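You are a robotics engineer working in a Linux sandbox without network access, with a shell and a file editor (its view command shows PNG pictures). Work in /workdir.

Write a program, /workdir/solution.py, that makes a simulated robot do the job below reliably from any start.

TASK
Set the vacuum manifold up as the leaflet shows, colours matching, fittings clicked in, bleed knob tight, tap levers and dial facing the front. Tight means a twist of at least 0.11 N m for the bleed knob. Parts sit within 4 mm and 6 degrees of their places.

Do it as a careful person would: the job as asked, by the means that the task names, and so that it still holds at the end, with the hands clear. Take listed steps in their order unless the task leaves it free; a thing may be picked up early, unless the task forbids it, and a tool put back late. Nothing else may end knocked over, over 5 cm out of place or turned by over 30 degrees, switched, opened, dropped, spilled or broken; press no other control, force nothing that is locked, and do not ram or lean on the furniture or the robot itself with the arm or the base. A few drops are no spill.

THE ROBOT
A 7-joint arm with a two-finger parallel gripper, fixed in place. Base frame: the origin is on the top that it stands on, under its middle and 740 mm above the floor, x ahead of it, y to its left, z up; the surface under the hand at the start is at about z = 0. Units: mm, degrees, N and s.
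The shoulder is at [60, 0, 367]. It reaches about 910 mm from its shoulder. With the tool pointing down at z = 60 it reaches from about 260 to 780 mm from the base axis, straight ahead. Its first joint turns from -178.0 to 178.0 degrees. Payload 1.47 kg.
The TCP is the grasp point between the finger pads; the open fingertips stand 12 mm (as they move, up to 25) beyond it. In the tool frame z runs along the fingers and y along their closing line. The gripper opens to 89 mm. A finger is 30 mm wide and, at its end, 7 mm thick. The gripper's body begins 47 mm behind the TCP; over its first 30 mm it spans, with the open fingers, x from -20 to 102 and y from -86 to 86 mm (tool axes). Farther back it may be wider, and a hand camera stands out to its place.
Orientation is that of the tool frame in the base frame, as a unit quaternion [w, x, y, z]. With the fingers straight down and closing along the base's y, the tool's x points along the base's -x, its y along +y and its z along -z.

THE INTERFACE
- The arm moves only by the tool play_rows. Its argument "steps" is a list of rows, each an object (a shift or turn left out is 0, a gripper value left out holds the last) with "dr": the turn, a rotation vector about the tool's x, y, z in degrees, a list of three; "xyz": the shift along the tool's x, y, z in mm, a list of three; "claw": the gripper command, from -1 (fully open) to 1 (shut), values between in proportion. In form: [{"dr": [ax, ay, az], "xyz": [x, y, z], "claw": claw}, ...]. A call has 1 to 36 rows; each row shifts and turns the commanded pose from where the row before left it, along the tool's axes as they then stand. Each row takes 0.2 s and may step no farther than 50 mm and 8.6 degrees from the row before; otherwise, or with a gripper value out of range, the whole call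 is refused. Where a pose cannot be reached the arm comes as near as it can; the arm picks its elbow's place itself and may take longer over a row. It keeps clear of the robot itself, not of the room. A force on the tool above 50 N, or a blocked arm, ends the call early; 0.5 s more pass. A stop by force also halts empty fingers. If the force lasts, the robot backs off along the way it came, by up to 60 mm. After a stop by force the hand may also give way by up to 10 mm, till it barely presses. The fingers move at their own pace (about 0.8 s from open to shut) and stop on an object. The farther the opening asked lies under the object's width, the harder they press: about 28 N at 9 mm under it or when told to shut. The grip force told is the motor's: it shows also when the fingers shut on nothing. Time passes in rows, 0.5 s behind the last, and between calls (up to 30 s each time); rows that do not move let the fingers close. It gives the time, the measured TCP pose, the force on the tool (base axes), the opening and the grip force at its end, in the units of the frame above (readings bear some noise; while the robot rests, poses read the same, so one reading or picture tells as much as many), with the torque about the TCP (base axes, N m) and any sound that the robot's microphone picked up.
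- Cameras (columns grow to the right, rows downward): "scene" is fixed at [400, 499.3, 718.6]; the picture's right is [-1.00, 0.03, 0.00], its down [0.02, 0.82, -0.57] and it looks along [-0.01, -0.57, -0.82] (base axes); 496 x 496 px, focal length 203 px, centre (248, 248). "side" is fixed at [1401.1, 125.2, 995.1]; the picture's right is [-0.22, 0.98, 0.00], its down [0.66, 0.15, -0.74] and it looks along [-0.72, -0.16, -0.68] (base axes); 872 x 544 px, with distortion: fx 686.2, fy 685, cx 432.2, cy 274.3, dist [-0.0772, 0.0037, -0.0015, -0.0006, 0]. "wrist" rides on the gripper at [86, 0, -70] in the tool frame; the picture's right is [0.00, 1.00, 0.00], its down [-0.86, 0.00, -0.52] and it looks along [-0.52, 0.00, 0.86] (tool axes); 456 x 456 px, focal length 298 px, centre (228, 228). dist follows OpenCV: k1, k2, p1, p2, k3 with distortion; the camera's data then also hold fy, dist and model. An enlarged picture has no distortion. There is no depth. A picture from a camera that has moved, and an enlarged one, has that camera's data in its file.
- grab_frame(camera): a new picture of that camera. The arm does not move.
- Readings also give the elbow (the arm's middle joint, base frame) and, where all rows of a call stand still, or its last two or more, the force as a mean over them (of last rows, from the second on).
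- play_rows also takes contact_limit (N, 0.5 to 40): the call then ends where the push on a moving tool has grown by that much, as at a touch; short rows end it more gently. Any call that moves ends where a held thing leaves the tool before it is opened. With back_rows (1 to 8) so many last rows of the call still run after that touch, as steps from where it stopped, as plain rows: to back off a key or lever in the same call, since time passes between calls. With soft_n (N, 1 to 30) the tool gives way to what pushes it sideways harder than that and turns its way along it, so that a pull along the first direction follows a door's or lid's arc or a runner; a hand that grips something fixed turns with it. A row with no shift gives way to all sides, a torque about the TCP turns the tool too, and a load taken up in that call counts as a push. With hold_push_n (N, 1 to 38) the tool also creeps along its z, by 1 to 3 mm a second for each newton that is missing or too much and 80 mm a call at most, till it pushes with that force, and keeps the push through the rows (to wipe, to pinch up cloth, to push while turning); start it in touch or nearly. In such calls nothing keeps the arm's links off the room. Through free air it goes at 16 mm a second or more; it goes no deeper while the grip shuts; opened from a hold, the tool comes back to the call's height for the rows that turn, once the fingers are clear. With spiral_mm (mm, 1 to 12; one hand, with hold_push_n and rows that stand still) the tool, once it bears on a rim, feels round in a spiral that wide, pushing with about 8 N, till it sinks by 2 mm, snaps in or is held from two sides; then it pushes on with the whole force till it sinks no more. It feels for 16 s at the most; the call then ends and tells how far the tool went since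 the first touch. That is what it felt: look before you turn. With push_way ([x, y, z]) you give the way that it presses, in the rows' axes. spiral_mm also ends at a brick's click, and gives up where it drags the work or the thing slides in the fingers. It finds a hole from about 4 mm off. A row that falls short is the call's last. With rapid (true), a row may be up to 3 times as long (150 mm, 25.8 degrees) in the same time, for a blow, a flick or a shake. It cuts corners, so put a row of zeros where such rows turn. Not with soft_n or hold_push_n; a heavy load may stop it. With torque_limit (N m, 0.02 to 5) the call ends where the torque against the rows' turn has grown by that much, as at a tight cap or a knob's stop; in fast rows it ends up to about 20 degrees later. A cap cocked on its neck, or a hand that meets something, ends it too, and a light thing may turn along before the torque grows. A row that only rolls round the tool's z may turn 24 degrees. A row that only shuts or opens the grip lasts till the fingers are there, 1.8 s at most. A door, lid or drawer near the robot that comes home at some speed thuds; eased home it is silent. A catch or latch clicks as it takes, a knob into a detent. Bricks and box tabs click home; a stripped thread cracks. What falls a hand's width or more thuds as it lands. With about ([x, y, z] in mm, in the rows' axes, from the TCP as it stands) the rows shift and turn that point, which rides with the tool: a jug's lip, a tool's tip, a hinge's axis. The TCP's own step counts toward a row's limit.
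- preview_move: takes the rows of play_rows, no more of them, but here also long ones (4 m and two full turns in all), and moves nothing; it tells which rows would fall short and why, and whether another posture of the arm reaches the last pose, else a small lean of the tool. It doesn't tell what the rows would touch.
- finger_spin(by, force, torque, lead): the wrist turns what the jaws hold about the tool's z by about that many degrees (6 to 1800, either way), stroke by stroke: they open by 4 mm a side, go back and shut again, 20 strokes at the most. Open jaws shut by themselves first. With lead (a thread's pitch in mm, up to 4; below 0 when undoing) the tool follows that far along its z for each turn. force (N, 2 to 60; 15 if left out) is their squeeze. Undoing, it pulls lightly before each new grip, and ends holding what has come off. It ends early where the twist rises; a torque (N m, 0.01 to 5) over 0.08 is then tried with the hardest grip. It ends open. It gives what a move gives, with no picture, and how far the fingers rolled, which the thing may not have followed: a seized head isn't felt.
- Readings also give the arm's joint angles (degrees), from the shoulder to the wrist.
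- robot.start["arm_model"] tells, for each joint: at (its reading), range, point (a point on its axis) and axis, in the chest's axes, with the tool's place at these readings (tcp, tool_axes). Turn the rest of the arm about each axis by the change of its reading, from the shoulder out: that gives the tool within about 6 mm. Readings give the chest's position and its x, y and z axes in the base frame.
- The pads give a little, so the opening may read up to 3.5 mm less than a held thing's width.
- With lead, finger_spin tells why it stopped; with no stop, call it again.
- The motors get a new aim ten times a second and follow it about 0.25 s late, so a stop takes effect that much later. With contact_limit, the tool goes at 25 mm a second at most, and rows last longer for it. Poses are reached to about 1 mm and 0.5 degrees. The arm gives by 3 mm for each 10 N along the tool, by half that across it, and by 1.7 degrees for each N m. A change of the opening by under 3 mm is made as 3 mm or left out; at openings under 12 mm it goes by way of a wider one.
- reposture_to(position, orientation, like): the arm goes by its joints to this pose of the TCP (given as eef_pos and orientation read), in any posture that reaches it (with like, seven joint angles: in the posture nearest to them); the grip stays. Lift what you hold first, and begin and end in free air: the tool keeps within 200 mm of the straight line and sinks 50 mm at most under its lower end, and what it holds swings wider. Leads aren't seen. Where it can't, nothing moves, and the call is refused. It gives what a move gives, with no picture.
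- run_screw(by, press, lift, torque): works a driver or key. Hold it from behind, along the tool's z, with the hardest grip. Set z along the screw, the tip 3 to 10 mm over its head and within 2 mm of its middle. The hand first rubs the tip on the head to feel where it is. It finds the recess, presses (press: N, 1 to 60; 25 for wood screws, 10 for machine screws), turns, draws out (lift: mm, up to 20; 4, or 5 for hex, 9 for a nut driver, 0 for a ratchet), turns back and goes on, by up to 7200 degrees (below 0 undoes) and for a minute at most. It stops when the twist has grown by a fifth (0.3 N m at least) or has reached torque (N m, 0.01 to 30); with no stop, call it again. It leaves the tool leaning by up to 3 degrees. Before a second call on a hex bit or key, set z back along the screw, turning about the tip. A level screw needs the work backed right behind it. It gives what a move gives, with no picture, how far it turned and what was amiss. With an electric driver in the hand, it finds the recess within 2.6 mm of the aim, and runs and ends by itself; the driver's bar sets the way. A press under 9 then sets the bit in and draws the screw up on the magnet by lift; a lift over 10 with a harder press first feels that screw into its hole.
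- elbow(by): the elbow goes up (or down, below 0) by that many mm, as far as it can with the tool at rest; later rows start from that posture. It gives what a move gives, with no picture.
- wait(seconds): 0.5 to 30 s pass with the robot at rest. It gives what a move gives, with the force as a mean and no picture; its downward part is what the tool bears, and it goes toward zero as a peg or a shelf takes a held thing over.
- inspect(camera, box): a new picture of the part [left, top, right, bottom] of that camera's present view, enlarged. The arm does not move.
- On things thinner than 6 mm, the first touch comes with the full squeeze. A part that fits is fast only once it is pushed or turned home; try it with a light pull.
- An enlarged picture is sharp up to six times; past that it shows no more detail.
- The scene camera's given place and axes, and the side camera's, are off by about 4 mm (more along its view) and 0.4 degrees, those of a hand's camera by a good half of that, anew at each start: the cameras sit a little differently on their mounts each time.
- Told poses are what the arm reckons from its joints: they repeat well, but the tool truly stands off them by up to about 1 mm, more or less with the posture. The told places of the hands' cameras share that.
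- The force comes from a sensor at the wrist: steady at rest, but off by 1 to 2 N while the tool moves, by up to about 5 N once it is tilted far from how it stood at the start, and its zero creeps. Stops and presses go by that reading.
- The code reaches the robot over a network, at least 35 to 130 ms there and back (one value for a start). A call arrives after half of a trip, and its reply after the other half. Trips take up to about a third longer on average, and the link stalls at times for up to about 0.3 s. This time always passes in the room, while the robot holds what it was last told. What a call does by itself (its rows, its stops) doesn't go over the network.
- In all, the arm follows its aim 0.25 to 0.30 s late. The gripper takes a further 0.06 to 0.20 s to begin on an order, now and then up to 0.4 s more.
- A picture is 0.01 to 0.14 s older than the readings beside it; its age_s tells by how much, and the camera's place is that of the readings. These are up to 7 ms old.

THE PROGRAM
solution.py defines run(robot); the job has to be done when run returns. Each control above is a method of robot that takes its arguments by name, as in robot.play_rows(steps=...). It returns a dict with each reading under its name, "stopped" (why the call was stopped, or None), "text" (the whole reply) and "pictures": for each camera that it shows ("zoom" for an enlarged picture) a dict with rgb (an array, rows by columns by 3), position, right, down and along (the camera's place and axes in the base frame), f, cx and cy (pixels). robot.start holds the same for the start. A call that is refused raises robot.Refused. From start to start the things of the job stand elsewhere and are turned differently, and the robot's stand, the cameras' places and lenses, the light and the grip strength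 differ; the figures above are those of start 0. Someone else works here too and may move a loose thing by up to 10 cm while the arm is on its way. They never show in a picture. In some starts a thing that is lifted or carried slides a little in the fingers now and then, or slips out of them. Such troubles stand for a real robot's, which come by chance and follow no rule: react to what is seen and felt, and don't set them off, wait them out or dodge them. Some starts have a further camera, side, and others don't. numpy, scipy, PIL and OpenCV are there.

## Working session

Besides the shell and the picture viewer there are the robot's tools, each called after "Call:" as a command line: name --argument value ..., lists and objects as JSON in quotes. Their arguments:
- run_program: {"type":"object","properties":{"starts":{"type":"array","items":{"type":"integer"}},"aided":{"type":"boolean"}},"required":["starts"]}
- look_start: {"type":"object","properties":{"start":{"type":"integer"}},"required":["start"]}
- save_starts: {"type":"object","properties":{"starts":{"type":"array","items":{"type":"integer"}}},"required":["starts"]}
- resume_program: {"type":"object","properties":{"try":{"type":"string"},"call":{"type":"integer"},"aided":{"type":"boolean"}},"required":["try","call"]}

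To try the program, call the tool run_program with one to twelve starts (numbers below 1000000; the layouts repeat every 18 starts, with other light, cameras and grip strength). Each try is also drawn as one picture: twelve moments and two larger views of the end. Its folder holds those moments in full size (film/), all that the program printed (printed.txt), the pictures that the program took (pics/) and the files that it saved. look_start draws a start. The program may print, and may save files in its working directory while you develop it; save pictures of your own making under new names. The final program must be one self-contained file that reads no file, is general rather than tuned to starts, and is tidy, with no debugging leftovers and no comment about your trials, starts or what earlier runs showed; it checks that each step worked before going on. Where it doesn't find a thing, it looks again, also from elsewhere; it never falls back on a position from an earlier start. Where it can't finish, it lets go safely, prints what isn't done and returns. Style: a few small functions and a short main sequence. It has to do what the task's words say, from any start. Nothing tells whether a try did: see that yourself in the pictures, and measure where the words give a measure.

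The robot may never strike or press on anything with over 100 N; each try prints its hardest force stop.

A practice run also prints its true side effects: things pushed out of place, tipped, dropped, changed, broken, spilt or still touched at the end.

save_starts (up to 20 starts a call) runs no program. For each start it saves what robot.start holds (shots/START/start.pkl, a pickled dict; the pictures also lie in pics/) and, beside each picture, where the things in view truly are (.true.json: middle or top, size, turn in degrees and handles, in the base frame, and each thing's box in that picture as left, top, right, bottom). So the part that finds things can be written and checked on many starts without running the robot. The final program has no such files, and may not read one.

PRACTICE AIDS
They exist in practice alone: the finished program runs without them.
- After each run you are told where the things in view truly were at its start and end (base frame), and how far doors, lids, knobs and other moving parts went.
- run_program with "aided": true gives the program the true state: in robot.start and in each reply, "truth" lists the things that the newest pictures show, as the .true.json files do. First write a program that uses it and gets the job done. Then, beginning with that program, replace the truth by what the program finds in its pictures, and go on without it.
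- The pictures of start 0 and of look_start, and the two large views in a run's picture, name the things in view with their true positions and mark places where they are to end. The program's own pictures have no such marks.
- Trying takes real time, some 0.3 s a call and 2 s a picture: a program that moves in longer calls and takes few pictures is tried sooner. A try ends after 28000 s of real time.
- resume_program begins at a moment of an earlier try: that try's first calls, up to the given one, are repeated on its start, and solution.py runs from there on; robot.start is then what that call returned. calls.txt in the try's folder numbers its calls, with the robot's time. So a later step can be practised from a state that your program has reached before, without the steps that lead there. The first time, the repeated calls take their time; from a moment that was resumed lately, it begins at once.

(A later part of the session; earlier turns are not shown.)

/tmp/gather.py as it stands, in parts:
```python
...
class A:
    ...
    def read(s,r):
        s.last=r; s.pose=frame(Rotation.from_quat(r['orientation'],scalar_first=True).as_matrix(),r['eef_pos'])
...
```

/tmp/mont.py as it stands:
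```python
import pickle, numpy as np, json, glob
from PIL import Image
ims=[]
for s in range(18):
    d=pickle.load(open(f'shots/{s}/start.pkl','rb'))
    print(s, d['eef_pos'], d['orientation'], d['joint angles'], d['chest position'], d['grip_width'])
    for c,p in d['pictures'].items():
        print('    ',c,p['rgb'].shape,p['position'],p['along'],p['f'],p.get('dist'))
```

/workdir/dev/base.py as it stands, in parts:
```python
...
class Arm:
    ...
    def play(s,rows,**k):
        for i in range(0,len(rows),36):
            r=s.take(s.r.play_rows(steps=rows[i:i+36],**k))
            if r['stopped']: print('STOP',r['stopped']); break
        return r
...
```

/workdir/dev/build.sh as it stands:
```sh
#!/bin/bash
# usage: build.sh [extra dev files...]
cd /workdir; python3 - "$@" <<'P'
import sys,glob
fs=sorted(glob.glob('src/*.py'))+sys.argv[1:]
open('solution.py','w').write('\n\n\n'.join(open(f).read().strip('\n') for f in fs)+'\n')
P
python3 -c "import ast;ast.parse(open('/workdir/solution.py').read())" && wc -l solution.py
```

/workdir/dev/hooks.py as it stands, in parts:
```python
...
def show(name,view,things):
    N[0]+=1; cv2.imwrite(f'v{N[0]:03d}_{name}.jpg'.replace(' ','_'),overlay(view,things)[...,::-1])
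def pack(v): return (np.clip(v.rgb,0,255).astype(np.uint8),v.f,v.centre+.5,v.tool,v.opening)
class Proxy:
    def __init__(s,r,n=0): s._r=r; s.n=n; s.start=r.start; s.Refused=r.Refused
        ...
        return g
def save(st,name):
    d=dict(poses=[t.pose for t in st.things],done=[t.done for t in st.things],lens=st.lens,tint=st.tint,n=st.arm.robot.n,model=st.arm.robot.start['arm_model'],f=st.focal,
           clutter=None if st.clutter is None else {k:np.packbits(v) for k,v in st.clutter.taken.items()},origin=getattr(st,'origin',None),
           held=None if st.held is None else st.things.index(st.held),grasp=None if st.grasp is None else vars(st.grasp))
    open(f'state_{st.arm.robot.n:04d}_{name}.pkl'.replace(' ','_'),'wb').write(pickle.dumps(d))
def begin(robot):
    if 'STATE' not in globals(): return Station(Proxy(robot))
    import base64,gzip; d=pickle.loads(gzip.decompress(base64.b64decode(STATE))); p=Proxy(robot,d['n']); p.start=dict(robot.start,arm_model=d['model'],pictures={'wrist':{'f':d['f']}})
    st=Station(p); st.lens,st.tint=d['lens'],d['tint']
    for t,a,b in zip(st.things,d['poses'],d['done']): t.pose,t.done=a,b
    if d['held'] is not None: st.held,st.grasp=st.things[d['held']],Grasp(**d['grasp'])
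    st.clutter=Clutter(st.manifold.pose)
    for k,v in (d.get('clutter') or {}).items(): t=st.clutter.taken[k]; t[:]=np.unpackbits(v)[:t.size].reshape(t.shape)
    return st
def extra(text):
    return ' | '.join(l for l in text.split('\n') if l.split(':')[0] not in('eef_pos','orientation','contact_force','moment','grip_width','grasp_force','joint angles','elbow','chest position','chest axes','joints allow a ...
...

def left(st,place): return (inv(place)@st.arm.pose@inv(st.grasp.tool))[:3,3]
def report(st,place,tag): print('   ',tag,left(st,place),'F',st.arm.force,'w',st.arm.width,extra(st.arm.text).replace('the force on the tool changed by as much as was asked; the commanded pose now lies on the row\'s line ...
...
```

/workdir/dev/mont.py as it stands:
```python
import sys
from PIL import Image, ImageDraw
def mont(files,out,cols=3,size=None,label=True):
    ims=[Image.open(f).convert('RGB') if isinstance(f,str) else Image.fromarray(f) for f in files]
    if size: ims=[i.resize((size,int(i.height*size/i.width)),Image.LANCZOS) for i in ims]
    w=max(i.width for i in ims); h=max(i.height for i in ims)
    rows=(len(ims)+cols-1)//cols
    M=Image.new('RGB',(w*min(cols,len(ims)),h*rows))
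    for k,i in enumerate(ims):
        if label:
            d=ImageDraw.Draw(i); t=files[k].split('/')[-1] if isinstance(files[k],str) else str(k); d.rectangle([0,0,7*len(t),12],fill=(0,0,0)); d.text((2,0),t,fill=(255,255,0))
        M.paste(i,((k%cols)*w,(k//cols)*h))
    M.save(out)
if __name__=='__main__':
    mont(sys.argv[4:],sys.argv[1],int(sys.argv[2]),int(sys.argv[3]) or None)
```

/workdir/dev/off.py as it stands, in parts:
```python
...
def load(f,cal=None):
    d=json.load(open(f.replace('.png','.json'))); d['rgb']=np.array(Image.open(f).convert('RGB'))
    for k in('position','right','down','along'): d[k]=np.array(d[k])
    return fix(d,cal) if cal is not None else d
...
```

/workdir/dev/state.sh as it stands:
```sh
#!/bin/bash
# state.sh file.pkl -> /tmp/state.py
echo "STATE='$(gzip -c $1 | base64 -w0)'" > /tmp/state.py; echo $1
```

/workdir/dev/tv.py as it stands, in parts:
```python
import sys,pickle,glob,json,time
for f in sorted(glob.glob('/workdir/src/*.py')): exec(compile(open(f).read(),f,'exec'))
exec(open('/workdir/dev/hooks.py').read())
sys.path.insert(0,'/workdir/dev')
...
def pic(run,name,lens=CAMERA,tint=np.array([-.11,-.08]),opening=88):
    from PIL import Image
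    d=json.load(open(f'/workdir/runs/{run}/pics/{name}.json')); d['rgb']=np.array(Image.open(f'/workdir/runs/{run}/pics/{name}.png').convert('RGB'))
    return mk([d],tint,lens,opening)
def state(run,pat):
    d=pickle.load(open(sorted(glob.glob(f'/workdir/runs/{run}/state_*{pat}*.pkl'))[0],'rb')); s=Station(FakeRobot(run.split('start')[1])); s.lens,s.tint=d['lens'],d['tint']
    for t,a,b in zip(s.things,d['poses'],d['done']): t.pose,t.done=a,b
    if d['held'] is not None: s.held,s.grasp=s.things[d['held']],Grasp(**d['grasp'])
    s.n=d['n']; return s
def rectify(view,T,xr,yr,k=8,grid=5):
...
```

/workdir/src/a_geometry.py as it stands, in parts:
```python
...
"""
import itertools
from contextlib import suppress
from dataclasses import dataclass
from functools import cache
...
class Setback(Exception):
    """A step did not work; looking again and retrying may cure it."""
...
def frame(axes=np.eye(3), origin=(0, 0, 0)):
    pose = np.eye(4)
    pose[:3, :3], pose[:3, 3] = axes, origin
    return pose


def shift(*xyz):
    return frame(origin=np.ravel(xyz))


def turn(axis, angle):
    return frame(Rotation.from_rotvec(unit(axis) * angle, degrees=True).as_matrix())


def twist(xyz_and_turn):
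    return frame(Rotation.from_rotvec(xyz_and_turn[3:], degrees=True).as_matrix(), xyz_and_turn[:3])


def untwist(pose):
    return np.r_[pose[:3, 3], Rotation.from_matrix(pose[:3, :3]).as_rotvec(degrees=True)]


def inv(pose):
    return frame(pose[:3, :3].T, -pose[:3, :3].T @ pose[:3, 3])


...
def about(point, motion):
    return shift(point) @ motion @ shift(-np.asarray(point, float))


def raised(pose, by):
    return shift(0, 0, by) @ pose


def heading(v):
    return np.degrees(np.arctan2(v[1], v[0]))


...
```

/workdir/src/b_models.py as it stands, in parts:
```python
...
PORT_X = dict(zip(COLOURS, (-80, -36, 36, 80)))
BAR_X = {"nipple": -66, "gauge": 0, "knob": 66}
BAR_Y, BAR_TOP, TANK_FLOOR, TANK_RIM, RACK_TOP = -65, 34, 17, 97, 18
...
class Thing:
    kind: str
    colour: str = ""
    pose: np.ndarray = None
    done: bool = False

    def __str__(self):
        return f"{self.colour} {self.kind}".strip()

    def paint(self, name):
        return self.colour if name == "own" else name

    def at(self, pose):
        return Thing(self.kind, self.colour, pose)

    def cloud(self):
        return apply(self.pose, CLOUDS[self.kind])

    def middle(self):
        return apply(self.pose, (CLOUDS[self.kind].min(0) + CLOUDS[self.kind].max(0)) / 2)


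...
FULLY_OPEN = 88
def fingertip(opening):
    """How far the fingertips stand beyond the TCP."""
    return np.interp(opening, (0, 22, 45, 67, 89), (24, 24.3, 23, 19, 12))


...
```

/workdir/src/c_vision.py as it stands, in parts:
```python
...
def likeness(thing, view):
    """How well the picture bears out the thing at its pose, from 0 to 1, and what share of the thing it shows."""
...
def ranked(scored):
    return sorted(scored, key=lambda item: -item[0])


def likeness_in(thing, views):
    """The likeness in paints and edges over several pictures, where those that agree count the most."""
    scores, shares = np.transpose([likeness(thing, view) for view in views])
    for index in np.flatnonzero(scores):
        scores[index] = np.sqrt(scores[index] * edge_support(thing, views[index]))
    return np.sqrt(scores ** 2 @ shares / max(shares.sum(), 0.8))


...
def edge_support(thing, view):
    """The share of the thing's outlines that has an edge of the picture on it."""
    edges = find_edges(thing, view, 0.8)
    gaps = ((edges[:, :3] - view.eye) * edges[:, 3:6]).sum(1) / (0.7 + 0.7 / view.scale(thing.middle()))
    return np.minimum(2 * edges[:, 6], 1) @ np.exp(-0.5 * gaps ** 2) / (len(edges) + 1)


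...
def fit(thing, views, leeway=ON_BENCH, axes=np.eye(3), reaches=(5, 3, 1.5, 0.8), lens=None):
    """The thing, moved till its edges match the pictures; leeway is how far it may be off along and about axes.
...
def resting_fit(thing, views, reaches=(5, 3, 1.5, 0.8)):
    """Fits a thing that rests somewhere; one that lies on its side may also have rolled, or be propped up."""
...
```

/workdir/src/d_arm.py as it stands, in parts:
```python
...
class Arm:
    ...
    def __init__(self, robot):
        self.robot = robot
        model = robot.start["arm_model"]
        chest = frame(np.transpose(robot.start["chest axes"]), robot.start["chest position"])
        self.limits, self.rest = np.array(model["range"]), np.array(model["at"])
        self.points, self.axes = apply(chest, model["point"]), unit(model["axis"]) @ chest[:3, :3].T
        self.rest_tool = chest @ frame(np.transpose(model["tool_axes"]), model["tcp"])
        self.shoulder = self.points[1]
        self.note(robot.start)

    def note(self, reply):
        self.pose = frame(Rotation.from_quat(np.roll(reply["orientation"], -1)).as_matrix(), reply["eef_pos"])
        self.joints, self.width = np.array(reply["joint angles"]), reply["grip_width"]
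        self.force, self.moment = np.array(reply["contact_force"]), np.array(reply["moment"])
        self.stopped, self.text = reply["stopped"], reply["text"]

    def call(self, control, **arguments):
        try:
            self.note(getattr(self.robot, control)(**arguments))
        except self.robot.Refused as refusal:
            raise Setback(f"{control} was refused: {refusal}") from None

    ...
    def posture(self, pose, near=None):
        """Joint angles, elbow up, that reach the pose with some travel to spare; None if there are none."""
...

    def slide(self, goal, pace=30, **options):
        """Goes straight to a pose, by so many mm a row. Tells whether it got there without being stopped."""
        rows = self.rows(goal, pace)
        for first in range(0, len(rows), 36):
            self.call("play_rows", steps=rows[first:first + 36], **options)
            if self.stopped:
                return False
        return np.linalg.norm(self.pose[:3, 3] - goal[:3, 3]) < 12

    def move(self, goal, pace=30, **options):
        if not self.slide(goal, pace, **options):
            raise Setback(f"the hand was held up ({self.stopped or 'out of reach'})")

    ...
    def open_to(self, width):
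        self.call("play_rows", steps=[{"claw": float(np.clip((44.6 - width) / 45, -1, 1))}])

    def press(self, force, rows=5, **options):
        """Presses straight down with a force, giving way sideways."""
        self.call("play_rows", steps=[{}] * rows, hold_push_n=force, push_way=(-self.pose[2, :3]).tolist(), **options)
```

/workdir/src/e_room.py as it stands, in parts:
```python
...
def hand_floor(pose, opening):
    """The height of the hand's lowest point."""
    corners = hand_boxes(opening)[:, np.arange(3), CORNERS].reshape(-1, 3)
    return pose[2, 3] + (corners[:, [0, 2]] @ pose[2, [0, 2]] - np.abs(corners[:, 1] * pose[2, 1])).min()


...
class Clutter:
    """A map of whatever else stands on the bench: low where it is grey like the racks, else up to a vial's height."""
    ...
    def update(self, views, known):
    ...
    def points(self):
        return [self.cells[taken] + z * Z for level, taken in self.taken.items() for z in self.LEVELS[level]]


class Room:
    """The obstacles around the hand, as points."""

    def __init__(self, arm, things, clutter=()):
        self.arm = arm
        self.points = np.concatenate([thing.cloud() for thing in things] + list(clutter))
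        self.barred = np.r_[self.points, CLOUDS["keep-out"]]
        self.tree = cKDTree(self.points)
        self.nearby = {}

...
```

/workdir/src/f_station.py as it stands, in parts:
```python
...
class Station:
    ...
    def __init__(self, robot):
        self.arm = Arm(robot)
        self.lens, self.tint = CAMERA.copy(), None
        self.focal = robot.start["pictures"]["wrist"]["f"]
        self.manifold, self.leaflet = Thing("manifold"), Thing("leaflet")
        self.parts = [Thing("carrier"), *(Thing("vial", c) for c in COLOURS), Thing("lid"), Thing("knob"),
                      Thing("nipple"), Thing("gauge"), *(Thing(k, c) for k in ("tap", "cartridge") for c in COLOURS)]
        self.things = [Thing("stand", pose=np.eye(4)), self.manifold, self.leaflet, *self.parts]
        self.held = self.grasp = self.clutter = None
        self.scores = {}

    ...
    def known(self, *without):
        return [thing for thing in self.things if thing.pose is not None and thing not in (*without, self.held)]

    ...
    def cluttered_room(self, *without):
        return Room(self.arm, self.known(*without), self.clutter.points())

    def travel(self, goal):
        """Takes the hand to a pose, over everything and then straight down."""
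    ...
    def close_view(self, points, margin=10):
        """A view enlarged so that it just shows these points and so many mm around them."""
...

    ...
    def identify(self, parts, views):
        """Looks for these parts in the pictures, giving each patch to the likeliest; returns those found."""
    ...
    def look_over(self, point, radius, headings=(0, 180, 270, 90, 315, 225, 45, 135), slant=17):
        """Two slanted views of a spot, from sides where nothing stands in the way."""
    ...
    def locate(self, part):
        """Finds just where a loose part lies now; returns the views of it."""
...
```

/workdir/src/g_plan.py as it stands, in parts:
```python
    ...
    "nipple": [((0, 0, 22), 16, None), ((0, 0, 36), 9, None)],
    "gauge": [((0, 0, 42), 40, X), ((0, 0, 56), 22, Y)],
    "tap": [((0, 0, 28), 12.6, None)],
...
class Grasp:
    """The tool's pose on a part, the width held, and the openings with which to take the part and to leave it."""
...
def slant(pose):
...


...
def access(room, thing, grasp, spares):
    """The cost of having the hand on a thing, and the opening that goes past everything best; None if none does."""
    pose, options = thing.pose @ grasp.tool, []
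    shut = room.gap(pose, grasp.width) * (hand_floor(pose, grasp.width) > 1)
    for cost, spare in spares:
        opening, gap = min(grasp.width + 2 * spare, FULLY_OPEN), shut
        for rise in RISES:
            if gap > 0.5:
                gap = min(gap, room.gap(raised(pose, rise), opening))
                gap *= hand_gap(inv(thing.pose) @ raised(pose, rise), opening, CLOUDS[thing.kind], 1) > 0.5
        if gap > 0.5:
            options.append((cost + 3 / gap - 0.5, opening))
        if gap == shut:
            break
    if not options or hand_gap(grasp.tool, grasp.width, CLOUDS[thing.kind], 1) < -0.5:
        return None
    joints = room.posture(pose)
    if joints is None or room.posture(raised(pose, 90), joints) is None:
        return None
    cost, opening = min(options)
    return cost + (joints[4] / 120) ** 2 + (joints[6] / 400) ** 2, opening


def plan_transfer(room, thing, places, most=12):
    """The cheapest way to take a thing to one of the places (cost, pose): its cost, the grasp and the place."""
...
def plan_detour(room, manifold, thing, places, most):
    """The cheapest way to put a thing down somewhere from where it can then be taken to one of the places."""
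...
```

View /tmp/m.png

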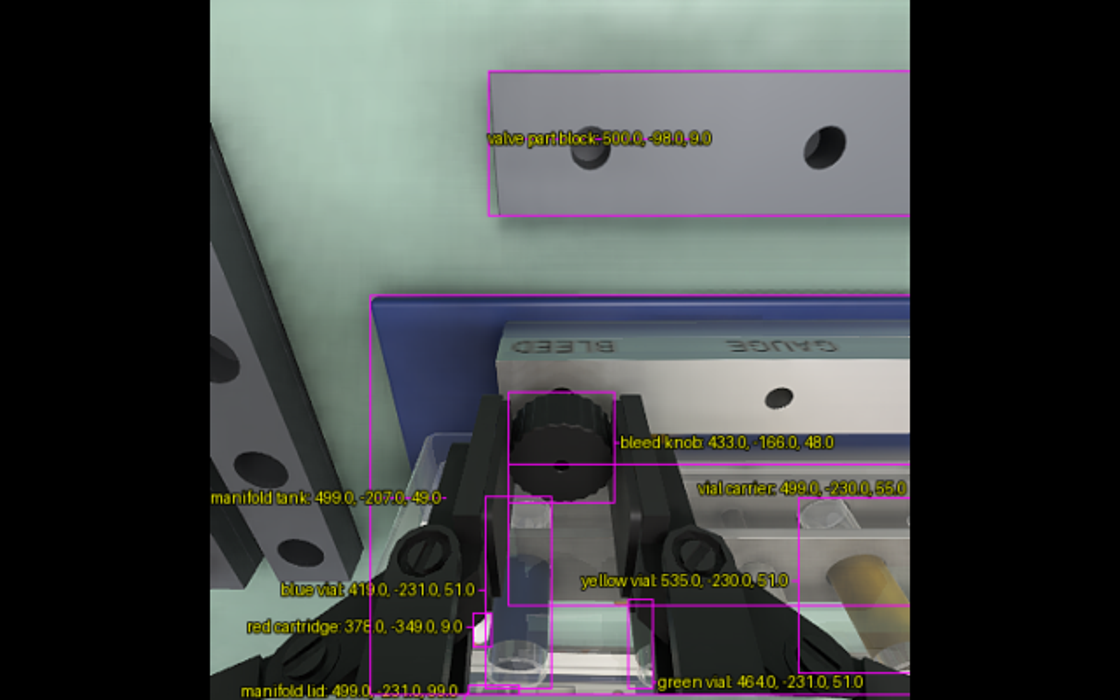

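```bash
cd /workdir
cat > src/h_steps.py <<'E'

# ---------------------------------------------------------------- handling the parts

# For each kind: what takes it, the height of its foot there when it is home, and how far the foot is then sunk in.
SEATS = {
    "carrier": ("manifold", TANK_FLOOR, TANK_RIM - TANK_FLOOR),
    "vial": ("carrier", 4, 28),
    "lid": ("manifold", TANK_RIM - 20.5, 20.5),
    "knob": ("manifold", BAR_TOP - 7, 7),
    "nipple": ("manifold", BAR_TOP - 12, 12),
    "gauge": ("manifold", BAR_TOP - 11, 11),
    "tap": ("lid", 43 - 8, 8),
    "cartridge": ("tap", 35 - 8, 8),
}
FITTINGS = ("nipple", "gauge", "tap", "cartridge")
FACING = ("gauge", "tap")


def host(station, part):
    kind = SEATS[part.kind][0]
    return station.manifold if kind == "manifold" else station.part(kind, part.colour)


def seat(station, part):
    """The part's pose when it is home."""
    x, y = (BAR_X[part.kind], BAR_Y) if part.kind in BAR_X else (0, 0)
    if part.kind in ("vial", "tap"):
        x = PORT_X[part.colour]
    return host(station, part).pose @ shift(x, y, SEATS[part.kind][1])


def places(station, part):
    """The poses in which to put the part in, with a cost where it would have to be turned afterwards."""
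    angles = {"lid": [0], "carrier": [0, 180]}.get(part.kind, range(0, 360, 15))
    return [(5 * (angle != 0 and part.kind in FACING), seat(station, part) @ turn(Z, angle)) for angle in angles]


def in_hole(station, part):
    return part.pose is not None and np.linalg.norm((part.pose - seat(station, part))[:3, 3]) < 7


def askew(station, part):
    """By how much a part that has to face the front is turned from it."""
    return heading((inv(seat(station, part)) @ part.pose)[:3, 0]) * (part.kind in FACING)


def grip(station, part, grasp):
    """Goes down onto a part from just above it and shuts the fingers on it."""
    arm, pose = station.arm, part.pose @ grasp.tool
    station.tried.append(pose)
    arm.move(raised(pose, 12), 10, contact_limit=8)
    arm.move(pose, 3, contact_limit=8)
    arm.open_to(0)
    station.held, station.grasp, station.taken_at = part, grasp, arm.pose
    grasp.tool = grasp.tool @ twist(untwist(inv(pose) @ arm.pose) * (1, 0, 1, 0, 1, 0))
    station.check_hold()


def hover(station, part, grasp):
    station.arm.open_to(grasp.wide)
    pose = part.pose @ grasp.tool
    station.travel(raised(pose, max(50, 95 - hand_floor(pose, grasp.wide))))


def pick(station, part, grasp, views):
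    hover(station, part, grasp)
    view = station.close_view(part.cloud())
    found = resting_fit(part, views + [view], (3, 1.5, 0.8))
    if likeness_in(found, [view]) < 0.4:
        raise Setback(f"the {part} has moved")
    part.pose = found.pose
    grip(station, part, grasp)
    station.arm.move(raised(station.arm.pose, 15), 5)


def check_grasp(station):
    """Sees how the part sits in the fingers now."""
    part, arm = station.held, station.arm
    station.check_hold()
    view = station.close_view(part.cloud())
    firm = fit(part, [view], (0.3, 0.1, 0.3, 0.1, 0.1, 0.1), arm.pose[:3, :3], (2, 1, 0.8))
    slid = fit(part, [view], (3, 0.1, 3, 0.1, 4, 0.1), arm.pose[:3, :3])
    note_grasp(station, view, part, firm, slid)
    station.grasp.tool = inv(firm.pose) @ arm.pose


def carry(station, place, height):
    """Brings the held part to a height above a place."""
    station.travel(raised(place @ station.grasp.tool, max(height + 20, 107 - place[2, 3])))
    check_grasp(station)
    station.arm.move(raised(place @ station.grasp.tool, height), 10, contact_limit=6)


def lower(station, place, pace=2):
    """Lowers the held part till it touches something, and returns its height above the place."""
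    arm = station.arm
    station.check_hold()
    if arm.slide(raised(arm.pose, place[2, 3] - station.held.pose[2, 3] - 6), pace, contact_limit=4):
        raise Setback(f"there is nothing under the {station.held}")
    station.check_hold()
    return station.held.pose[2, 3] - place[2, 3]


def release(station):
    arm = station.arm
    arm.open_to(station.grasp.leave)
    station.held = None
    arm.move(raised(arm.pose, 20), 5)
    arm.move(raised(arm.pose, 40))


def feel_for_thread(station):
    """Rubs the knob's stem round on the bar till the hole catches it; it sinks too little for the robot's own spiral."""
    arm = station.arm
    angles = 2.2 * np.sqrt(np.arange(72))
    way = np.c_[np.cos(angles), np.sin(angles), 0 * angles] * angles[:, None] / 5 - np.outer(np.minimum(angles / 5, 0.7), Z)
    if arm.play([{"xyz": step.tolist()} for step in np.diff(way, axis=0) @ arm.pose[:3, :3]], contact_limit=5):
        raise Setback("the knob does not find its hole")


def insert(station, part, place):
    """Puts the held part into its hole, feeling for that if it lands on the rim."""
    arm, depth = station.arm, SEATS[part.kind][2]
    carry(station, place, depth + 5)
    arm.heard.clear()
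    for radius in (3, 6, None):
        left = lower(station, place, 2 + depth // 10)
        note(station, place, 'down')
        if part.kind == "knob":
            feel_for_thread(station)
            note(station, place, 'felt')
            return
        if left < 4.5:
            return
        if radius:
            arm.press(8, spiral_mm=radius)
            note(station, place, 'spiral')
            arm.press(1)
    raise Setback(f"the {part} does not go in")


def click_in(station):
    """Pushes the held fitting home, no harder than it takes."""
    arm = station.arm
    for force in (12, 20, 28, 34, 38):
        if not arm.heard & {"snap", "click"}:
            arm.press(force, 7)
            note(station, seat(station, station.held), f'press {force}')
    arm.press(1, 8)
    station.check_hold()
    station.held.done = bool(arm.heard & {"snap", "click"})


def plan(station, part):
    """The grasp with which to move a part, where to, and whether that is its hole rather than a stop on the way."""
    room, goals = station.cluttered_room(part), places(station, part)
    cost, grasp, place = plan_transfer(room, part, goals)
    fair = 5 + 5 * (part.kind in FACING)
    if cost > fair and part.detours < 2:
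        _, way_round, stop = plan_detour(room, station.manifold, part, goals, cost + 2 if grasp else 20)
        if way_round:
            return way_round, stop, False
    if grasp is None:
        raise Setback(f"the fingers cannot get at the {part}")
    return grasp, place, True


def bring(station, part):
    """Takes a loose part to its hole, or else to where it can be gripped better."""
    views = station.locate(part)
    grasp, place, direct = plan(station, part)
    note_plan(station, part, grasp, place, direct)
    pick(station, part, grasp, views)
    if direct:
        insert(station, part, place)
        if part.kind not in FITTINGS:
            part.done = part.kind != "knob"
        elif abs(askew(station, part)) < 7:
            click_in(station)
    else:
        carry(station, place, 8)
        lower(station, place)
        part.detours += 1
    release(station)
    if direct:
        part.pose = seat(station, part) @ turn(Z, heading((inv(seat(station, part)) @ part.pose)[:3, 0]))
    station.tried.pop()


def turn_and_click(station, part):
    """Grips a fitting that stands loose in its hole from above, turns it to the front and pushes it home."""
    arm, (spot, width, line) = station.arm, UPRIGHT_HOLDS[part.kind]
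    room, back = station.room(part), -askew(station, part)
    options = []
    for angle in range(0, 360, 180 if line is not None else 15):
        tool = shift(spot) @ turn(Z, angle) @ turn(Y, 180) @ shift(0, 0, -fingertip(width))
        poses = [part.pose @ turn(Z, a) @ tool for a in np.linspace(0, back, 13)]
        joints = room.posture(poses[0])
        if joints is not None and room.posture(poses[-1], joints) is not None:
            options.append((min(room.gap(pose, width + 10) for pose in poses) - abs(joints[6]) / 360, tool))
    gap, tool = ranked(options)[0] if options else (0, None)
    if gap < 0.5:
        raise Setback(f"the fingers cannot get at the {part}")
    grasp = Grasp(tool, width, width + (24 if line is not None else 10), width + 10)
    hover(station, part, grasp)
    grip(station, part, grasp)
    arm.heard.clear()
    arm.move(about(part.pose[:3, 3], turn(Z, back)) @ arm.pose, contact_limit=15)
    note(station, seat(station, part), 'turned')
    click_in(station)
    release(station)


def tighten(station, knob):
    """Screws the knob in by short strokes, for which the hand has room beside the tank."""
    arm, room = station.arm, station.room(knob)
    holds = [seat(station, knob) @ shift(0, 0, 18) @ turn(Z, angle) @ turn(Y, 180) @ shift(0, 0, -fingertip(28)) for angle in (90, 270)]
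    holds = [pose for pose in holds if all(room.posture(pose @ turn(Z, a)) is not None for a in (-20, 20))]
    if not holds:
        raise Setback("the knob is out of reach")
    arm.open_to(42)
    station.travel(raised(holds[0], 70))
    arm.move(raised(holds[0], 4), 6, contact_limit=8)
    for stroke in range(70):
        arm.move(raised(holds[0], max(4 - stroke / 9, 0)) @ turn(Z, -20), contact_limit=10)
        arm.call("finger_spin", by=40, force=15, torque=0.15, lead=1)
        if "torque asked for" in arm.text:
            knob.done = True
            note(station, None, f'tight after {stroke}')
            break
    arm.move(holds[0], contact_limit=10)
    arm.move(raised(holds[0], 70), 10)
    if not knob.done:
        knob.pose = None
        raise Setback("the knob does not get tight")


def back_off(station):
    """After a setback: puts a part that is still held back where it came from, and lifts the hand clear."""
    arm, part = station.arm, station.held
    with suppress(Setback):
        if part:
            station.check_hold()
            if np.linalg.norm((arm.pose - station.taken_at)[:2, 3]) > 5:
                arm.move(raised(arm.pose, 30), 4)
                station.travel(raised(station.taken_at, 50))
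            arm.slide(raised(station.taken_at, -2), 3, contact_limit=4)
            station.check_hold()
    station.held = None
    with suppress(Setback):
        if part:
            arm.open_to(station.grasp.wide)
        arm.move(raised(arm.pose, np.clip(110 - hand_floor(arm.pose, arm.width), 40, 110)), 10)
        arm.open_to(FULLY_OPEN)


def install(station, part):
    for _ in range(10):
        try:
            if not in_hole(station, part):
                bring(station, part)
            elif part.kind == "knob":
                tighten(station, part)
            else:
                turn_and_click(station, part)
            if part.done:
                confirm(station, part)
                return
        except Setback as setback:
            print(f"{part}: {setback}")
            back_off(station)
    raise Setback(f"the {part} is not in")


def confirm(station, part):
    """Looks whether the part is home, and notes just where it is."""
    large = part.kind in ("carrier", "lid")
    station.arm.open_to(FULLY_OPEN)
    sunk = part.kind in ("carrier", "vial", "lid")
    views = station.look_over(part.middle(), 140 if large else 60, *(((0, 180, 270, 90), 10) if sunk else ((225, 315, 270, 180, 0), 40)))
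    found = fit(part, views, (4, 4, 3, 0.5, 0.5, 2 if large else 6))
    note_seen(station, part, found, views)
    part.pose = found.pose
E
python3 - <<'P'
import re
def sub(f,a,b,n=1):
    s=open(f).read(); assert a in s,(f,a); open(f,'w').write(s.replace(a,b,n))
d='/workdir/src/'
sub(d+'d_arm.py','''        self.stopped, self.text = reply["stopped"], reply["text"]
''','''        self.stopped, self.text = reply["stopped"], reply["text"]
        self.heard.update(re.findall(r"\\w+", " ".join(re.findall(r"heard: (.*)", self.text))))
''')
sub(d+'d_arm.py','''        self.note(robot.start)
''','''        self.heard = set()
        self.note(robot.start)
''')
sub(d+'a_geometry.py','import itertools\n','import itertools\nimport re\n')
sub(d+'d_arm.py','''    def slide(self, goal, pace=30, **options):
        """Goes straight to a pose, by so many mm a row. Tells whether it got there without being stopped."""
        rows = self.rows(goal, pace)
        for first in range(0, len(rows), 36):
            self.call("play_rows", steps=rows[first:first + 36], **options)
            if self.stopped:
                return False
        return np.linalg.norm(self.pose[:3, 3] - goal[:3, 3]) < 12
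''','''    def play(self, rows, **options):
        """Plays any number of rows. Tells whether they ran without a stop."""
        for first in range(0, len(rows), 36):
            self.call("play_rows", steps=rows[first:first + 36], **options)
            if self.stopped:
                return False
        return True

    def slide(self, goal, pace=30, **options):
        """Goes straight to a pose, by so many mm a row. Tells whether it got there."""
        return self.play(self.rows(goal, pace), **options) and np.linalg.norm((self.pose - goal)[:3, 3]) < 12
''')
sub(d+'b_models.py','''    done: bool = False
''','''    done: bool = False
    detours: int = 0
''')
sub(d+'f_station.py','''        self.held = self.grasp = self.clutter = None
''','''        self.held = self.grasp = self.taken_at = self.clutter = None
        self.tried = []
''')
sub(d+'f_station.py','''        return Room(self.arm, self.known(*without), self.clutter.points())
''','''        return Room(self.arm, self.known(*without), self.clutter.points(), self.tried)

    def check_hold(self):
        """Makes sure that the held part is still between the fingers, and notes where that is."""
        if abs(self.arm.width - self.grasp.width + 1) > 3.5:
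            part, self.held = self.held, None
            raise Setback(f"the {part} is not in the fingers")
        self.held.pose = self.arm.pose @ inv(self.grasp.tool)
''')
sub(d+'e_room.py','''    def __init__(self, arm, things, clutter=()):
        self.arm = arm
''','''    def __init__(self, arm, things, clutter=(), tried=()):
        self.arm, self.tried = arm, tried
''')
sub(d+'g_plan.py','''    cost, opening = min(options)
''','''    cost, opening = min(options)
    cost += 2 * sum(np.abs(untwist(inv(pose) @ failed)).max() < 20 for failed in room.tried)
''')
sub(d+'g_plan.py','''"gauge": [((0, 0, 42), 40, X), ((0, 0, 56), 22, Y)],''','''"gauge": [((0, 0, 42), 40, X)],''')
sub(d+'g_plan.py','''TILTS =''','''UPRIGHT_HOLDS = {"nipple": ((0, 0, 33), 9, None), "gauge": ((0, 0, 46), 22, Y), "tap": ((0, 0, 21), 12.6, None),
                 "cartridge": ((0, 0, 60), 22, None)}
TILTS =''')
s=open('/workdir/dev/hooks.py').read()
s=s[:s.index("def left(st,place)")]
s=s.replace("def save(st,name):\n    d=dict(","def save(st,name):\n    d=dict(taken_at=st.taken_at,")
s=s.replace("    st.clutter=Clutter(st.manifold.pose)\n","    st.clutter=Clutter(st.manifold.pose); st.taken_at=d.get('taken_at')\n")
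s+='''
def left(st,place): return (inv(st.manifold.pose)[:3,:3]@(st.arm.pose@inv(st.grasp.tool)-place)[:3,3])
def brief(t):
    t=extra(t)
    for a,b in (("the force on the tool changed by as much as was asked; the commanded pose now lies on the row's line, as far along as the tool got",'touch'),('; the commanded pose is now the measured one',''),('it sank and bears again, or is held from two sides','sank'),('the tool went since the first touch','went'),('stopped in row','row')): t=t.replace(a,b)
    return ' | '.join(x for x in t.split(' | ') if not x.startswith(('t:','mean force')))
def note(st,place,tag): print('   ',tag,'' if place is None else left(st,place).round(1),'F',st.arm.force,'w',st.arm.width,brief(st.arm.text)[:200])
def note_plan(st,part,g,place,direct): print(f'{part} #{st.arm.robot.n}','direct' if direct else 'DETOUR','slants %.0f %.0f'%(slant(part.pose@g.tool),slant(place@g.tool)),'w',g.width,g.wide,'lik %.2f'%st.scores.get(str(part),0))
def note_grasp(st,view,part,firm,slid):
    T=st.arm.pose; f=lambda t: np.r_[T[:3,:3].T@(t.middle()-part.middle()),untwist(inv(T)@t.pose@inv(part.pose)@T)[4]][[0,2,3]].round(1)
    print('    held %.2f firm'%edge_support(part,view),f(firm),'%.2f slid'%edge_support(firm,view),f(slid),'%.2f lik %.2f'%(edge_support(slid,view),likeness(firm,view)[0]))
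    show(f'{part} held',view,[firm]); keep('held',st,part,[view])
def note_seen(st,part,found,views):
    print('    seen',untwist(inv(seat(st,part))@found.pose).round(1),'lik %.2f'%likeness_in(found,views),len(views))
    for v in views: show(f'{part} seen',v,[found])
    keep('seen',st,part,views)
def keep(tag,st,part,views):
    pickle.dump(dict(kind=part.kind,colour=part.colour,pose=part.pose,lens=st.lens,tint=st.tint,views=[pack(v) for v in views],poses=[t.pose for t in st.things]),open(f'k{st.arm.robot.n:04d}_{tag}_{part}.pkl'.replace(' ','_'),'wb'))
'''
open('/workdir/dev/hooks.py','w').write(s)
P
dev/state.sh runs/019_start0/state_0557_gauge_loose.pkl
cat > /tmp/x.py <<'E'
def run(robot):
    st=begin(robot); arm=st.arm
    g=st.part('gauge'); g.pose=seat(st,g)@turn(Z,150)
    for part in st.parts:
        if not part.done:
            save(st,str(part)); install(st,part)
E
dev/build.sh dev/hooks.py /tmp/state.py /tmp/x.py
```

```text
runs/019_start0/state_0557_gauge_loose.pkl
1480 solution.py
```

```bash
cd /workdir; python3 -c "
import pickle; d=pickle.load(open('runs/019_start0/state_0557_gauge_loose.pkl','rb')); print(d['done'])"; sed -i 's/    g=st.part(.gauge.); g.pose/    st.parts[0].done=True; g=st.part("gauge"); g.pose/' /tmp/x.py; dev/build.sh dev/hooks.py /tmp/state.py /tmp/x.py
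```

```text
[False, False, False, True, True, True, True, True, True, True, True, False, False, False, False, False, False, False, False, False]
1480 solution.py
```

Call:
resume_program --try "019_start0" --call 557

```text
start 0: the program crashed; ended at 1078 s after 20 calls; force stops 0; side effects: none; picture: runs/023_start0/film.png
truly, at the start (base frame, mm): vial carrier middle [770.0, -81.0, 38.0], turned -94.0 degrees; manifold lid middle [678.0, -222.0, 22.0], turned -88.0 degrees; red vial middle [441.0, -41.0, 30.0], turned -175.0 degrees; yellow vial middle [477.0, 23.0, 30.0], turned -148.0 degrees; green vial middle [98.0, -160.0, 30.0], turned 165.0 degrees; blue vial middle [317.0, -25.0, 30.0], turned -172.0 degrees; red tap middle [263.0, -267.0, 28.0], turned 180.0 degrees; red cartridge middle [378.0, -349.0, 9.0], turned 39.0 degrees; yellow tap middle [263.0, -215.0, 28.0], turned 180.0 degrees; yellow cartridge middle [191.0, -353.0, 9.0], turned 19.0 degrees; green tap middle [263.0, -163.0, 28.0], turned 180.0 degrees; green cartridge middle [134.0, -255.0, 9.0], turned -128.0 degrees; blue tap middle [264.0, -111.0, 28.0], turned 180.0 degrees; blue cartridge middle [197.0, -53.0, 9.0], turned 124.0 degrees; brass hose nipple middle [481.0, -308.0, 8.0], turned 115.0 degrees; small dial gauge middle [347.0, 54.0, 11.0], turned 104.0 degrees
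truly, at the end (base frame, mm): vial carrier middle [500.0, -233.0, 55.0], turned 0.0 degrees; manifold lid middle [500.0, -232.0, 99.0], turned 180.0 degrees; red vial middle [580.0, -233.0, 51.0], turned 73.0 degrees; yellow vial middle [536.0, -232.0, 51.0], turned 107.0 degrees; green vial middle [465.0, -233.0, 51.0], turned 155.0 degrees; red tap middle [263.0, -267.0, 28.0], turned 180.0 degrees; red cartridge middle [378.0, -349.0, 9.0], turned 39.0 degrees; yellow tap middle [263.0, -215.0, 28.0], turned 180.0 degrees; yellow cartridge middle [191.0, -353.0, 9.0], turned 19.0 degrees; green tap middle [263.0, -163.0, 28.0], turned 180.0 degrees; green cartridge middle [134.0, -255.0, 9.0], turned -128.0 degrees; blue cartridge middle [197.0, -53.0, 9.0], turned 124.0 degrees; brass hose nipple middle [566.0, -167.0, 45.0], turned 30.0 degrees; small dial gauge middle [500.0, -167.0, 54.0], turned -30.0 degrees; bleed knob middle [434.0, -167.0, 41.0], turned -65.0 degrees
gauge: the fingers cannot get at the gauge
gauge: the fingers cannot get at the gauge
gauge: the fingers cannot get at the gauge
gauge: the fingers cannot get at the gauge
gauge: the fingers cannot get at the gauge
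gauge: the fingers cannot get at the gauge
gauge: the fingers cannot get at the gauge
gauge: the fingers cannot get at the gauge
gauge: the fingers cannot get at the gauge
gauge: the fingers cannot get at the gauge
Traceback (most recent call last):
  File "solution.py", line 1480, in run
    save(st,str(part)); install(st,part)
                        ~~~~~~~^^^^^^^^^
  File "solution.py", line 1396, in install
    raise Setback(f"the {part} is not in")
<run_path>.Setback: the gauge is not in
```

```bash
cd /workdir; cat > /tmp/t.py <<'E'
exec(open('/workdir/dev/tv.py').read())
s=state('023_start0','gauge'); g=s.part('gauge'); room=s.room(g)
for z in (46,48,50,52):
  for a in (0,180):
    tool=shift(0,0,z)@turn(Z,a)@turn(Y,180)@shift(0,0,-fingertip(22))
    P=[g.pose@turn(Z,b)@tool for b in np.linspace(0,-150,13)]; j=room.posture(P[0])
    print(z,a,np.array([room.gap(p,32) for p in P]).round(1),j, room.posture(P[-1],j) if j is not None else None)
E
python3 /tmp/t.py
```

```text
46 0 [-0.3  1.7  5.6  6.   6.   6.   6.   6.   4.1  0.7 -0.8 -0.8  0.5] None None
46 180 [-0.3  1.7  5.6  6.   6.   6.   6.   6.   4.1  0.7 -0.8 -0.8  0.5] [-20.75  24.93  -0.   128.21  -0.02  26.86   9.19] [-19.32  24.94  -1.33 128.2    1.22  26.87 158.31]
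48 0 [1.2 2.1 5.8 6.  6.  6.  6.  6.  4.2 1.3 1.1 1.1 1.3] None None
48 180 [1.2 2.1 5.8 6.  6.  6.  6.  6.  4.2 1.3 1.1 1.1 1.3] [-20.75  24.62  -0.   128.24  -0.02  27.14   9.19] [-19.37  24.63  -1.28 128.23   1.15  27.15 158.36]
50 0 [3.2 3.6 6.  6.  6.  6.  6.  6.  5.1 3.2 3.1 3.1 3.2] None None
50 180 [3.2 3.6 6.  6.  6.  6.  6.  6.  5.1 3.2 3.1 3.1 3.2] [-20.75  24.32  -0.   128.27  -0.02  27.42   9.19] [-19.43  24.33  -1.24 128.26   1.08  27.42 158.41]
52 0 [5.2 5.5 6.  6.  6.  6.  6.  6.  6.  5.1 5.1 4.8 5.1] None None
52 180 [5.2 5.5 6.  6.  6.  6.  6.  6.  6.  5.1 5.1 4.8 5.1] [-20.75  24.01  -0.   128.29  -0.02  27.7    9.19] [-19.48  24.02  -1.19 128.28   1.02  27.7  158.46]
```

```bash
cd /workdir; cat > dev/sub.py <<'E'
def sub(f,a,b,n=1):
    f='/workdir/src/'+f if '/' not in f else f
    s=open(f).read(); assert a in s,(f,a); open(f,'w').write(s.replace(a,b,n))
E
python3 - <<'P'
exec(open('/workdir/dev/sub.py').read())
sub('g_plan.py','"gauge": ((0, 0, 46), 22, Y)','"gauge": ((0, 0, 50), 22, Y)')
sub('h_steps.py','room, back = station.room(part), -askew(station, part)','room, back = station.room(part), np.clip(-askew(station, part), -120, 120)')
sub('h_steps.py','''    note(station, seat(station, part), 'turned')
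    click_in(station)
''','''    station.check_hold()
    note(station, seat(station, part), 'turned')
    if abs(askew(station, part)) < 3:
        click_in(station)
''')
P
dev/build.sh dev/hooks.py /tmp/state.py /tmp/x.py
```

```text
1482 solution.py
```

Call:
resume_program --try "019_start0" --call 557

```text
start 0: the program crashed; ended at 1294 s after 147 calls; force stops 0; side effects: none; picture: runs/024_start0/film.png
truly, at the start (base frame, mm): vial carrier middle [770.0, -81.0, 38.0], turned -94.0 degrees; manifold lid middle [678.0, -222.0, 22.0], turned -88.0 degrees; red vial middle [441.0, -41.0, 30.0], turned -175.0 degrees; yellow vial middle [477.0, 23.0, 30.0], turned -148.0 degrees; green vial middle [98.0, -160.0, 30.0], turned 165.0 degrees; blue vial middle [317.0, -25.0, 30.0], turned -172.0 degrees; red tap middle [263.0, -267.0, 28.0], turned 180.0 degrees; red cartridge middle [378.0, -349.0, 9.0], turned 39.0 degrees; yellow tap middle [263.0, -215.0, 28.0], turned 180.0 degrees; yellow cartridge middle [191.0, -353.0, 9.0], turned 19.0 degrees; green tap middle [263.0, -163.0, 28.0], turned 180.0 degrees; green cartridge middle [134.0, -255.0, 9.0], turned -128.0 degrees; blue tap middle [264.0, -111.0, 28.0], turned 180.0 degrees; blue cartridge middle [197.0, -53.0, 9.0], turned 124.0 degrees; brass hose nipple middle [481.0, -308.0, 8.0], turned 115.0 degrees; small dial gauge middle [347.0, 54.0, 11.0], turned 104.0 degrees
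truly, at the end (base frame, mm): vial carrier middle [500.0, -233.0, 55.0], turned 0.0 degrees; manifold lid middle [500.0, -232.0, 99.0], turned 180.0 degrees; red vial middle [580.0, -233.0, 51.0], turned 73.0 degrees; red tap middle [231.0, -299.0, 7.0], turned 178.0 degrees; red cartridge middle [378.0, -349.0, 9.0], turned 39.0 degrees; yellow tap middle [263.0, -215.0, 28.0], turned 180.0 degrees; yellow cartridge middle [191.0, -353.0, 9.0], turned 19.0 degrees; green tap middle [263.0, -163.0, 28.0], turned 180.0 degrees; green cartridge middle [134.0, -255.0, 9.0], turned -128.0 degrees; blue tap middle [264.0, -111.0, 28.0], turned 180.0 degrees; blue cartridge middle [197.0, -53.0, 9.0], turned 124.0 degrees; brass hose nipple middle [566.0, -167.0, 45.0], turned 30.0 degrees; small dial gauge middle [500.0, -167.0, 53.0], turned -180.0 degrees; bleed knob middle [434.0, -167.0, 41.0], turned -65.0 degrees; tap block middle [263.0, -194.0, 9.0], turned 180.0 degrees; cartridge block middle [185.0, -188.0, 9.0], turned 180.0 degrees
    turned [ 1.  -0.5  0.8] F [-0.8  2.9  0.1] w 22.0 
    turned [ 0.5 -0.3  0.8] F [ 0.  -0.8  0.3] w 22.0 
    press 12 [ 0.7 -0.2  0.6] F [-5.2  1.4 12. ] w 22.0 
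    press 20 [ 0.8 -0.5 -0.5] F [-9.6  3.5 21.1] w 22.0 heard: snap
    seen [-0.1 -1.7  3.7  1.   0.6 -0.7] lik 0.41 2
red tap #601 direct slants 8 8 w 12.6 26.6 lik 0.76
red tap: the red tap is not in the fingers
red tap: the fingers cannot get at the red tap
red tap: the fingers cannot get at the red tap
red tap: the fingers cannot get at the red tap
red tap: the fingers cannot get at the red tap
red tap: the fingers cannot get at the red tap
red tap: the fingers cannot get at the red tap
red tap: the fingers cannot get at the red tap
red tap: the fingers cannot get at the red tap
red tap: the fingers cannot get at the red tap
Traceback (most recent call last):
  File "solution.py", line 1482, in run
    save(st,str(part)); install(st,part)
                        ~~~~~~~^^^^^^^^^
  File "solution.py", line 1398, in install
    raise Setback(f"the {part} is not in")
<run_path>.Setback: the red tap is not in
```

```bash
cd /workdir; sed -n '590,625p' runs/024_start0/calls.txt | tr '\n' ';'; ls runs/024_start0/ runs/024_start0/pics | head -40 | tr '\n' ' '; rm -f /tmp/m.png; python3 dev/mont.py /tmp/m.png 4 400 runs/024_start0/v*.jpg $(ls runs/024_start0/pics/*zoom.png | sed -n '3,8p')
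```

```text
590 1106.9 s reposture_to;591 1108.5 s reposture_to;592 1108.6 s inspect;593 1110.8 s reposture_to;594 1112.5 s reposture_to;595 1114.3 s reposture_to;596 1116.1 s reposture_to;597 1117.9 s reposture_to;598 1119.6 s reposture_to;599 1119.7 s inspect;600 1121.6 s reposture_to;601 1121.7 s inspect;602 1124.2 s play_rows;603 1125.8 s reposture_to;604 1127.3 s reposture_to;605 1127.4 s inspect;606 1130.5 s play_rows;607 1132.2 s play_rows;608 1133.5 s play_rows;609 1135.9 s play_rows;610 1137.6 s play_rows;611 1139.3 s reposture_to;612 1140.8 s reposture_to;613 1142.6 s reposture_to;614 1142.7 s inspect;615 1144.6 s reposture_to;616 1144.7 s inspect;617 1147.0 s reposture_to;618 1147.1 s inspect;619 1149.1 s reposture_to;620 1151.0 s reposture_to;621 1152.8 s reposture_to;622 1153.0 s inspect;623 1157.4 s play_rows;624 1158.2 s play_rows;625 1160.1 s reposture_to;runs/024_start0/: calls.txt film film.png k0592_seen_gauge.pkl pics printed.txt solution.py state_0557_gauge.pkl state_0592_red_tap.pkl v001_gauge_seen.jpg v002_gauge_seen.jpg  runs/024_start0/pics: 622_zoom.json 622_zoom.png 653_zoom.json 653_zoom.png 657_zoom.json 657_zoom.png 665_zoom.json 665_zoom.png 667_zoom.json 667_zoom.png 671_zoom.json 671_zoom.png 680_zoom.json 680_zoom.png 682_zoom.json 682_zoom.png 684_zoom.json 684_zoom.png 688_zoom.json 688_zoom.png 694_zoom.json 694_zoom.png 699_zoom.json 699_zoom.png 705_zoom.json 705_zoom.png 
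```

View /tmp/m.png

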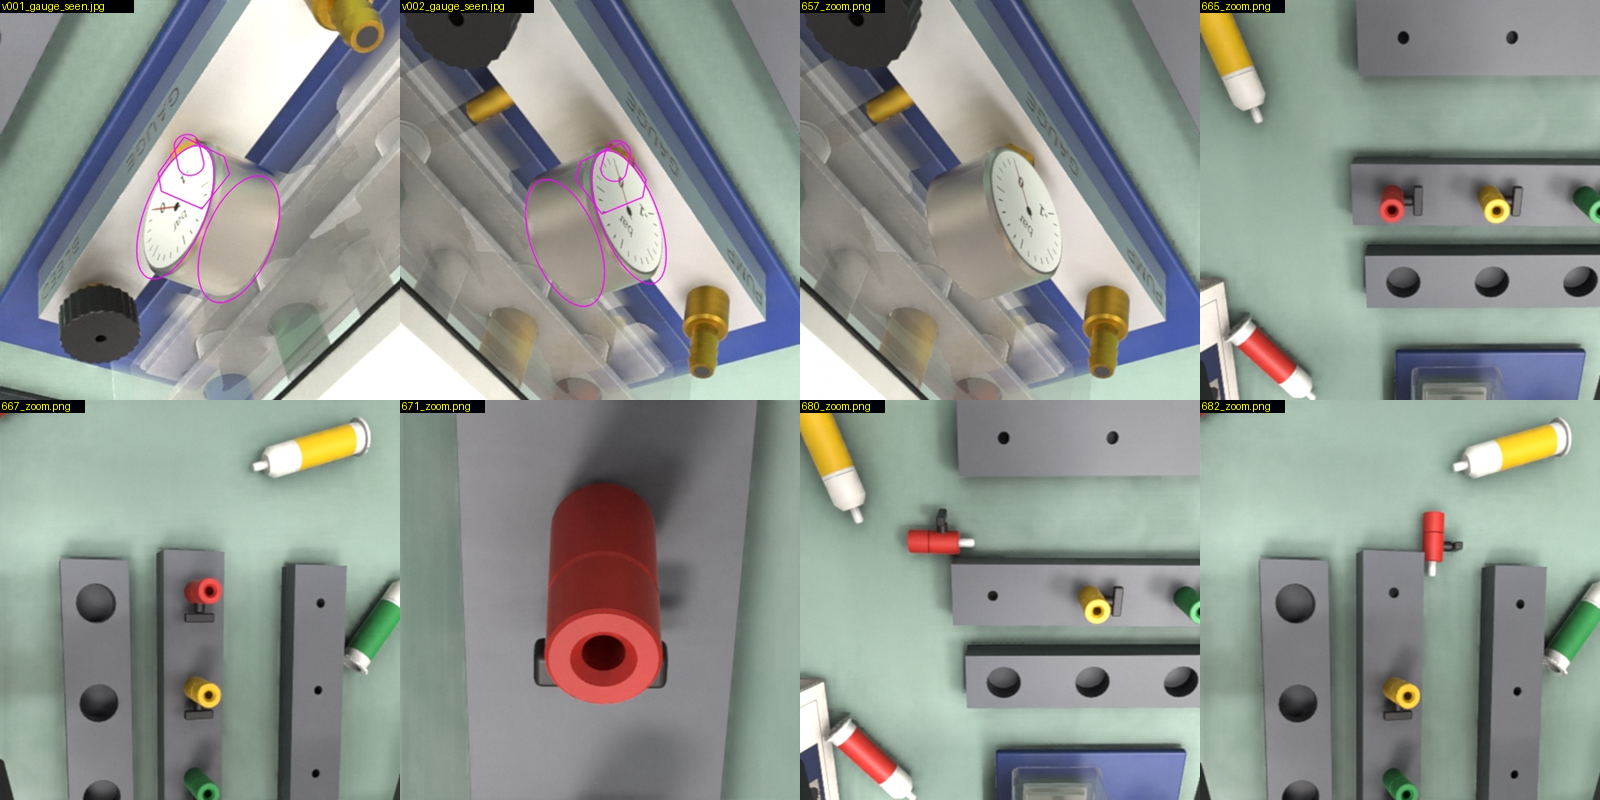

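```bash
cd /workdir; cat > /tmp/t.py <<'E'
exec(open('/workdir/dev/tv.py').read())
s=state('024_start0','red_tap'); t=s.part('tap','red')
vs=[pic('024_start0',n+'_zoom',s.lens,s.tint,88) for n in ('680','682','684','688')]
t.pose=shift(231,-299,0); s.identify([t],vs[:2]); print(t.pose,s.scores)
ims=[]
for v in vs[:2]:
    T=t.pose@frame(np.c_[Z,-Y,X] if 0 else np.c_[Z,-Y,np.cross(Z,-Y)])
    ims.append(rectify(v,T,(-5,40),(-10,22),14,2))
y=s.part('tap','yellow'); vs2=[pic('024_start0',n+'_zoom',s.lens,s.tint,88) for n in ('665','667')]
y.pose=resting_fit(y,vs2).pose
for v in vs2: ims.append(rectify(v,y.pose@shift(0,0,19),(-22,23),(-22,10),14,2))
mont(ims,'/tmp/m.png',2)
E
rm -f /tmp/m.png; python3 /tmp/t.py
```

```text
[[  -0.18    0.98   -0.03  237.01]
 [   0.01   -0.03   -1.   -282.56]
 [  -0.98   -0.18   -0.      4.89]
 [   0.      0.      0.      1.  ]] {'red tap': np.float64(0.7790812972483458)}
```

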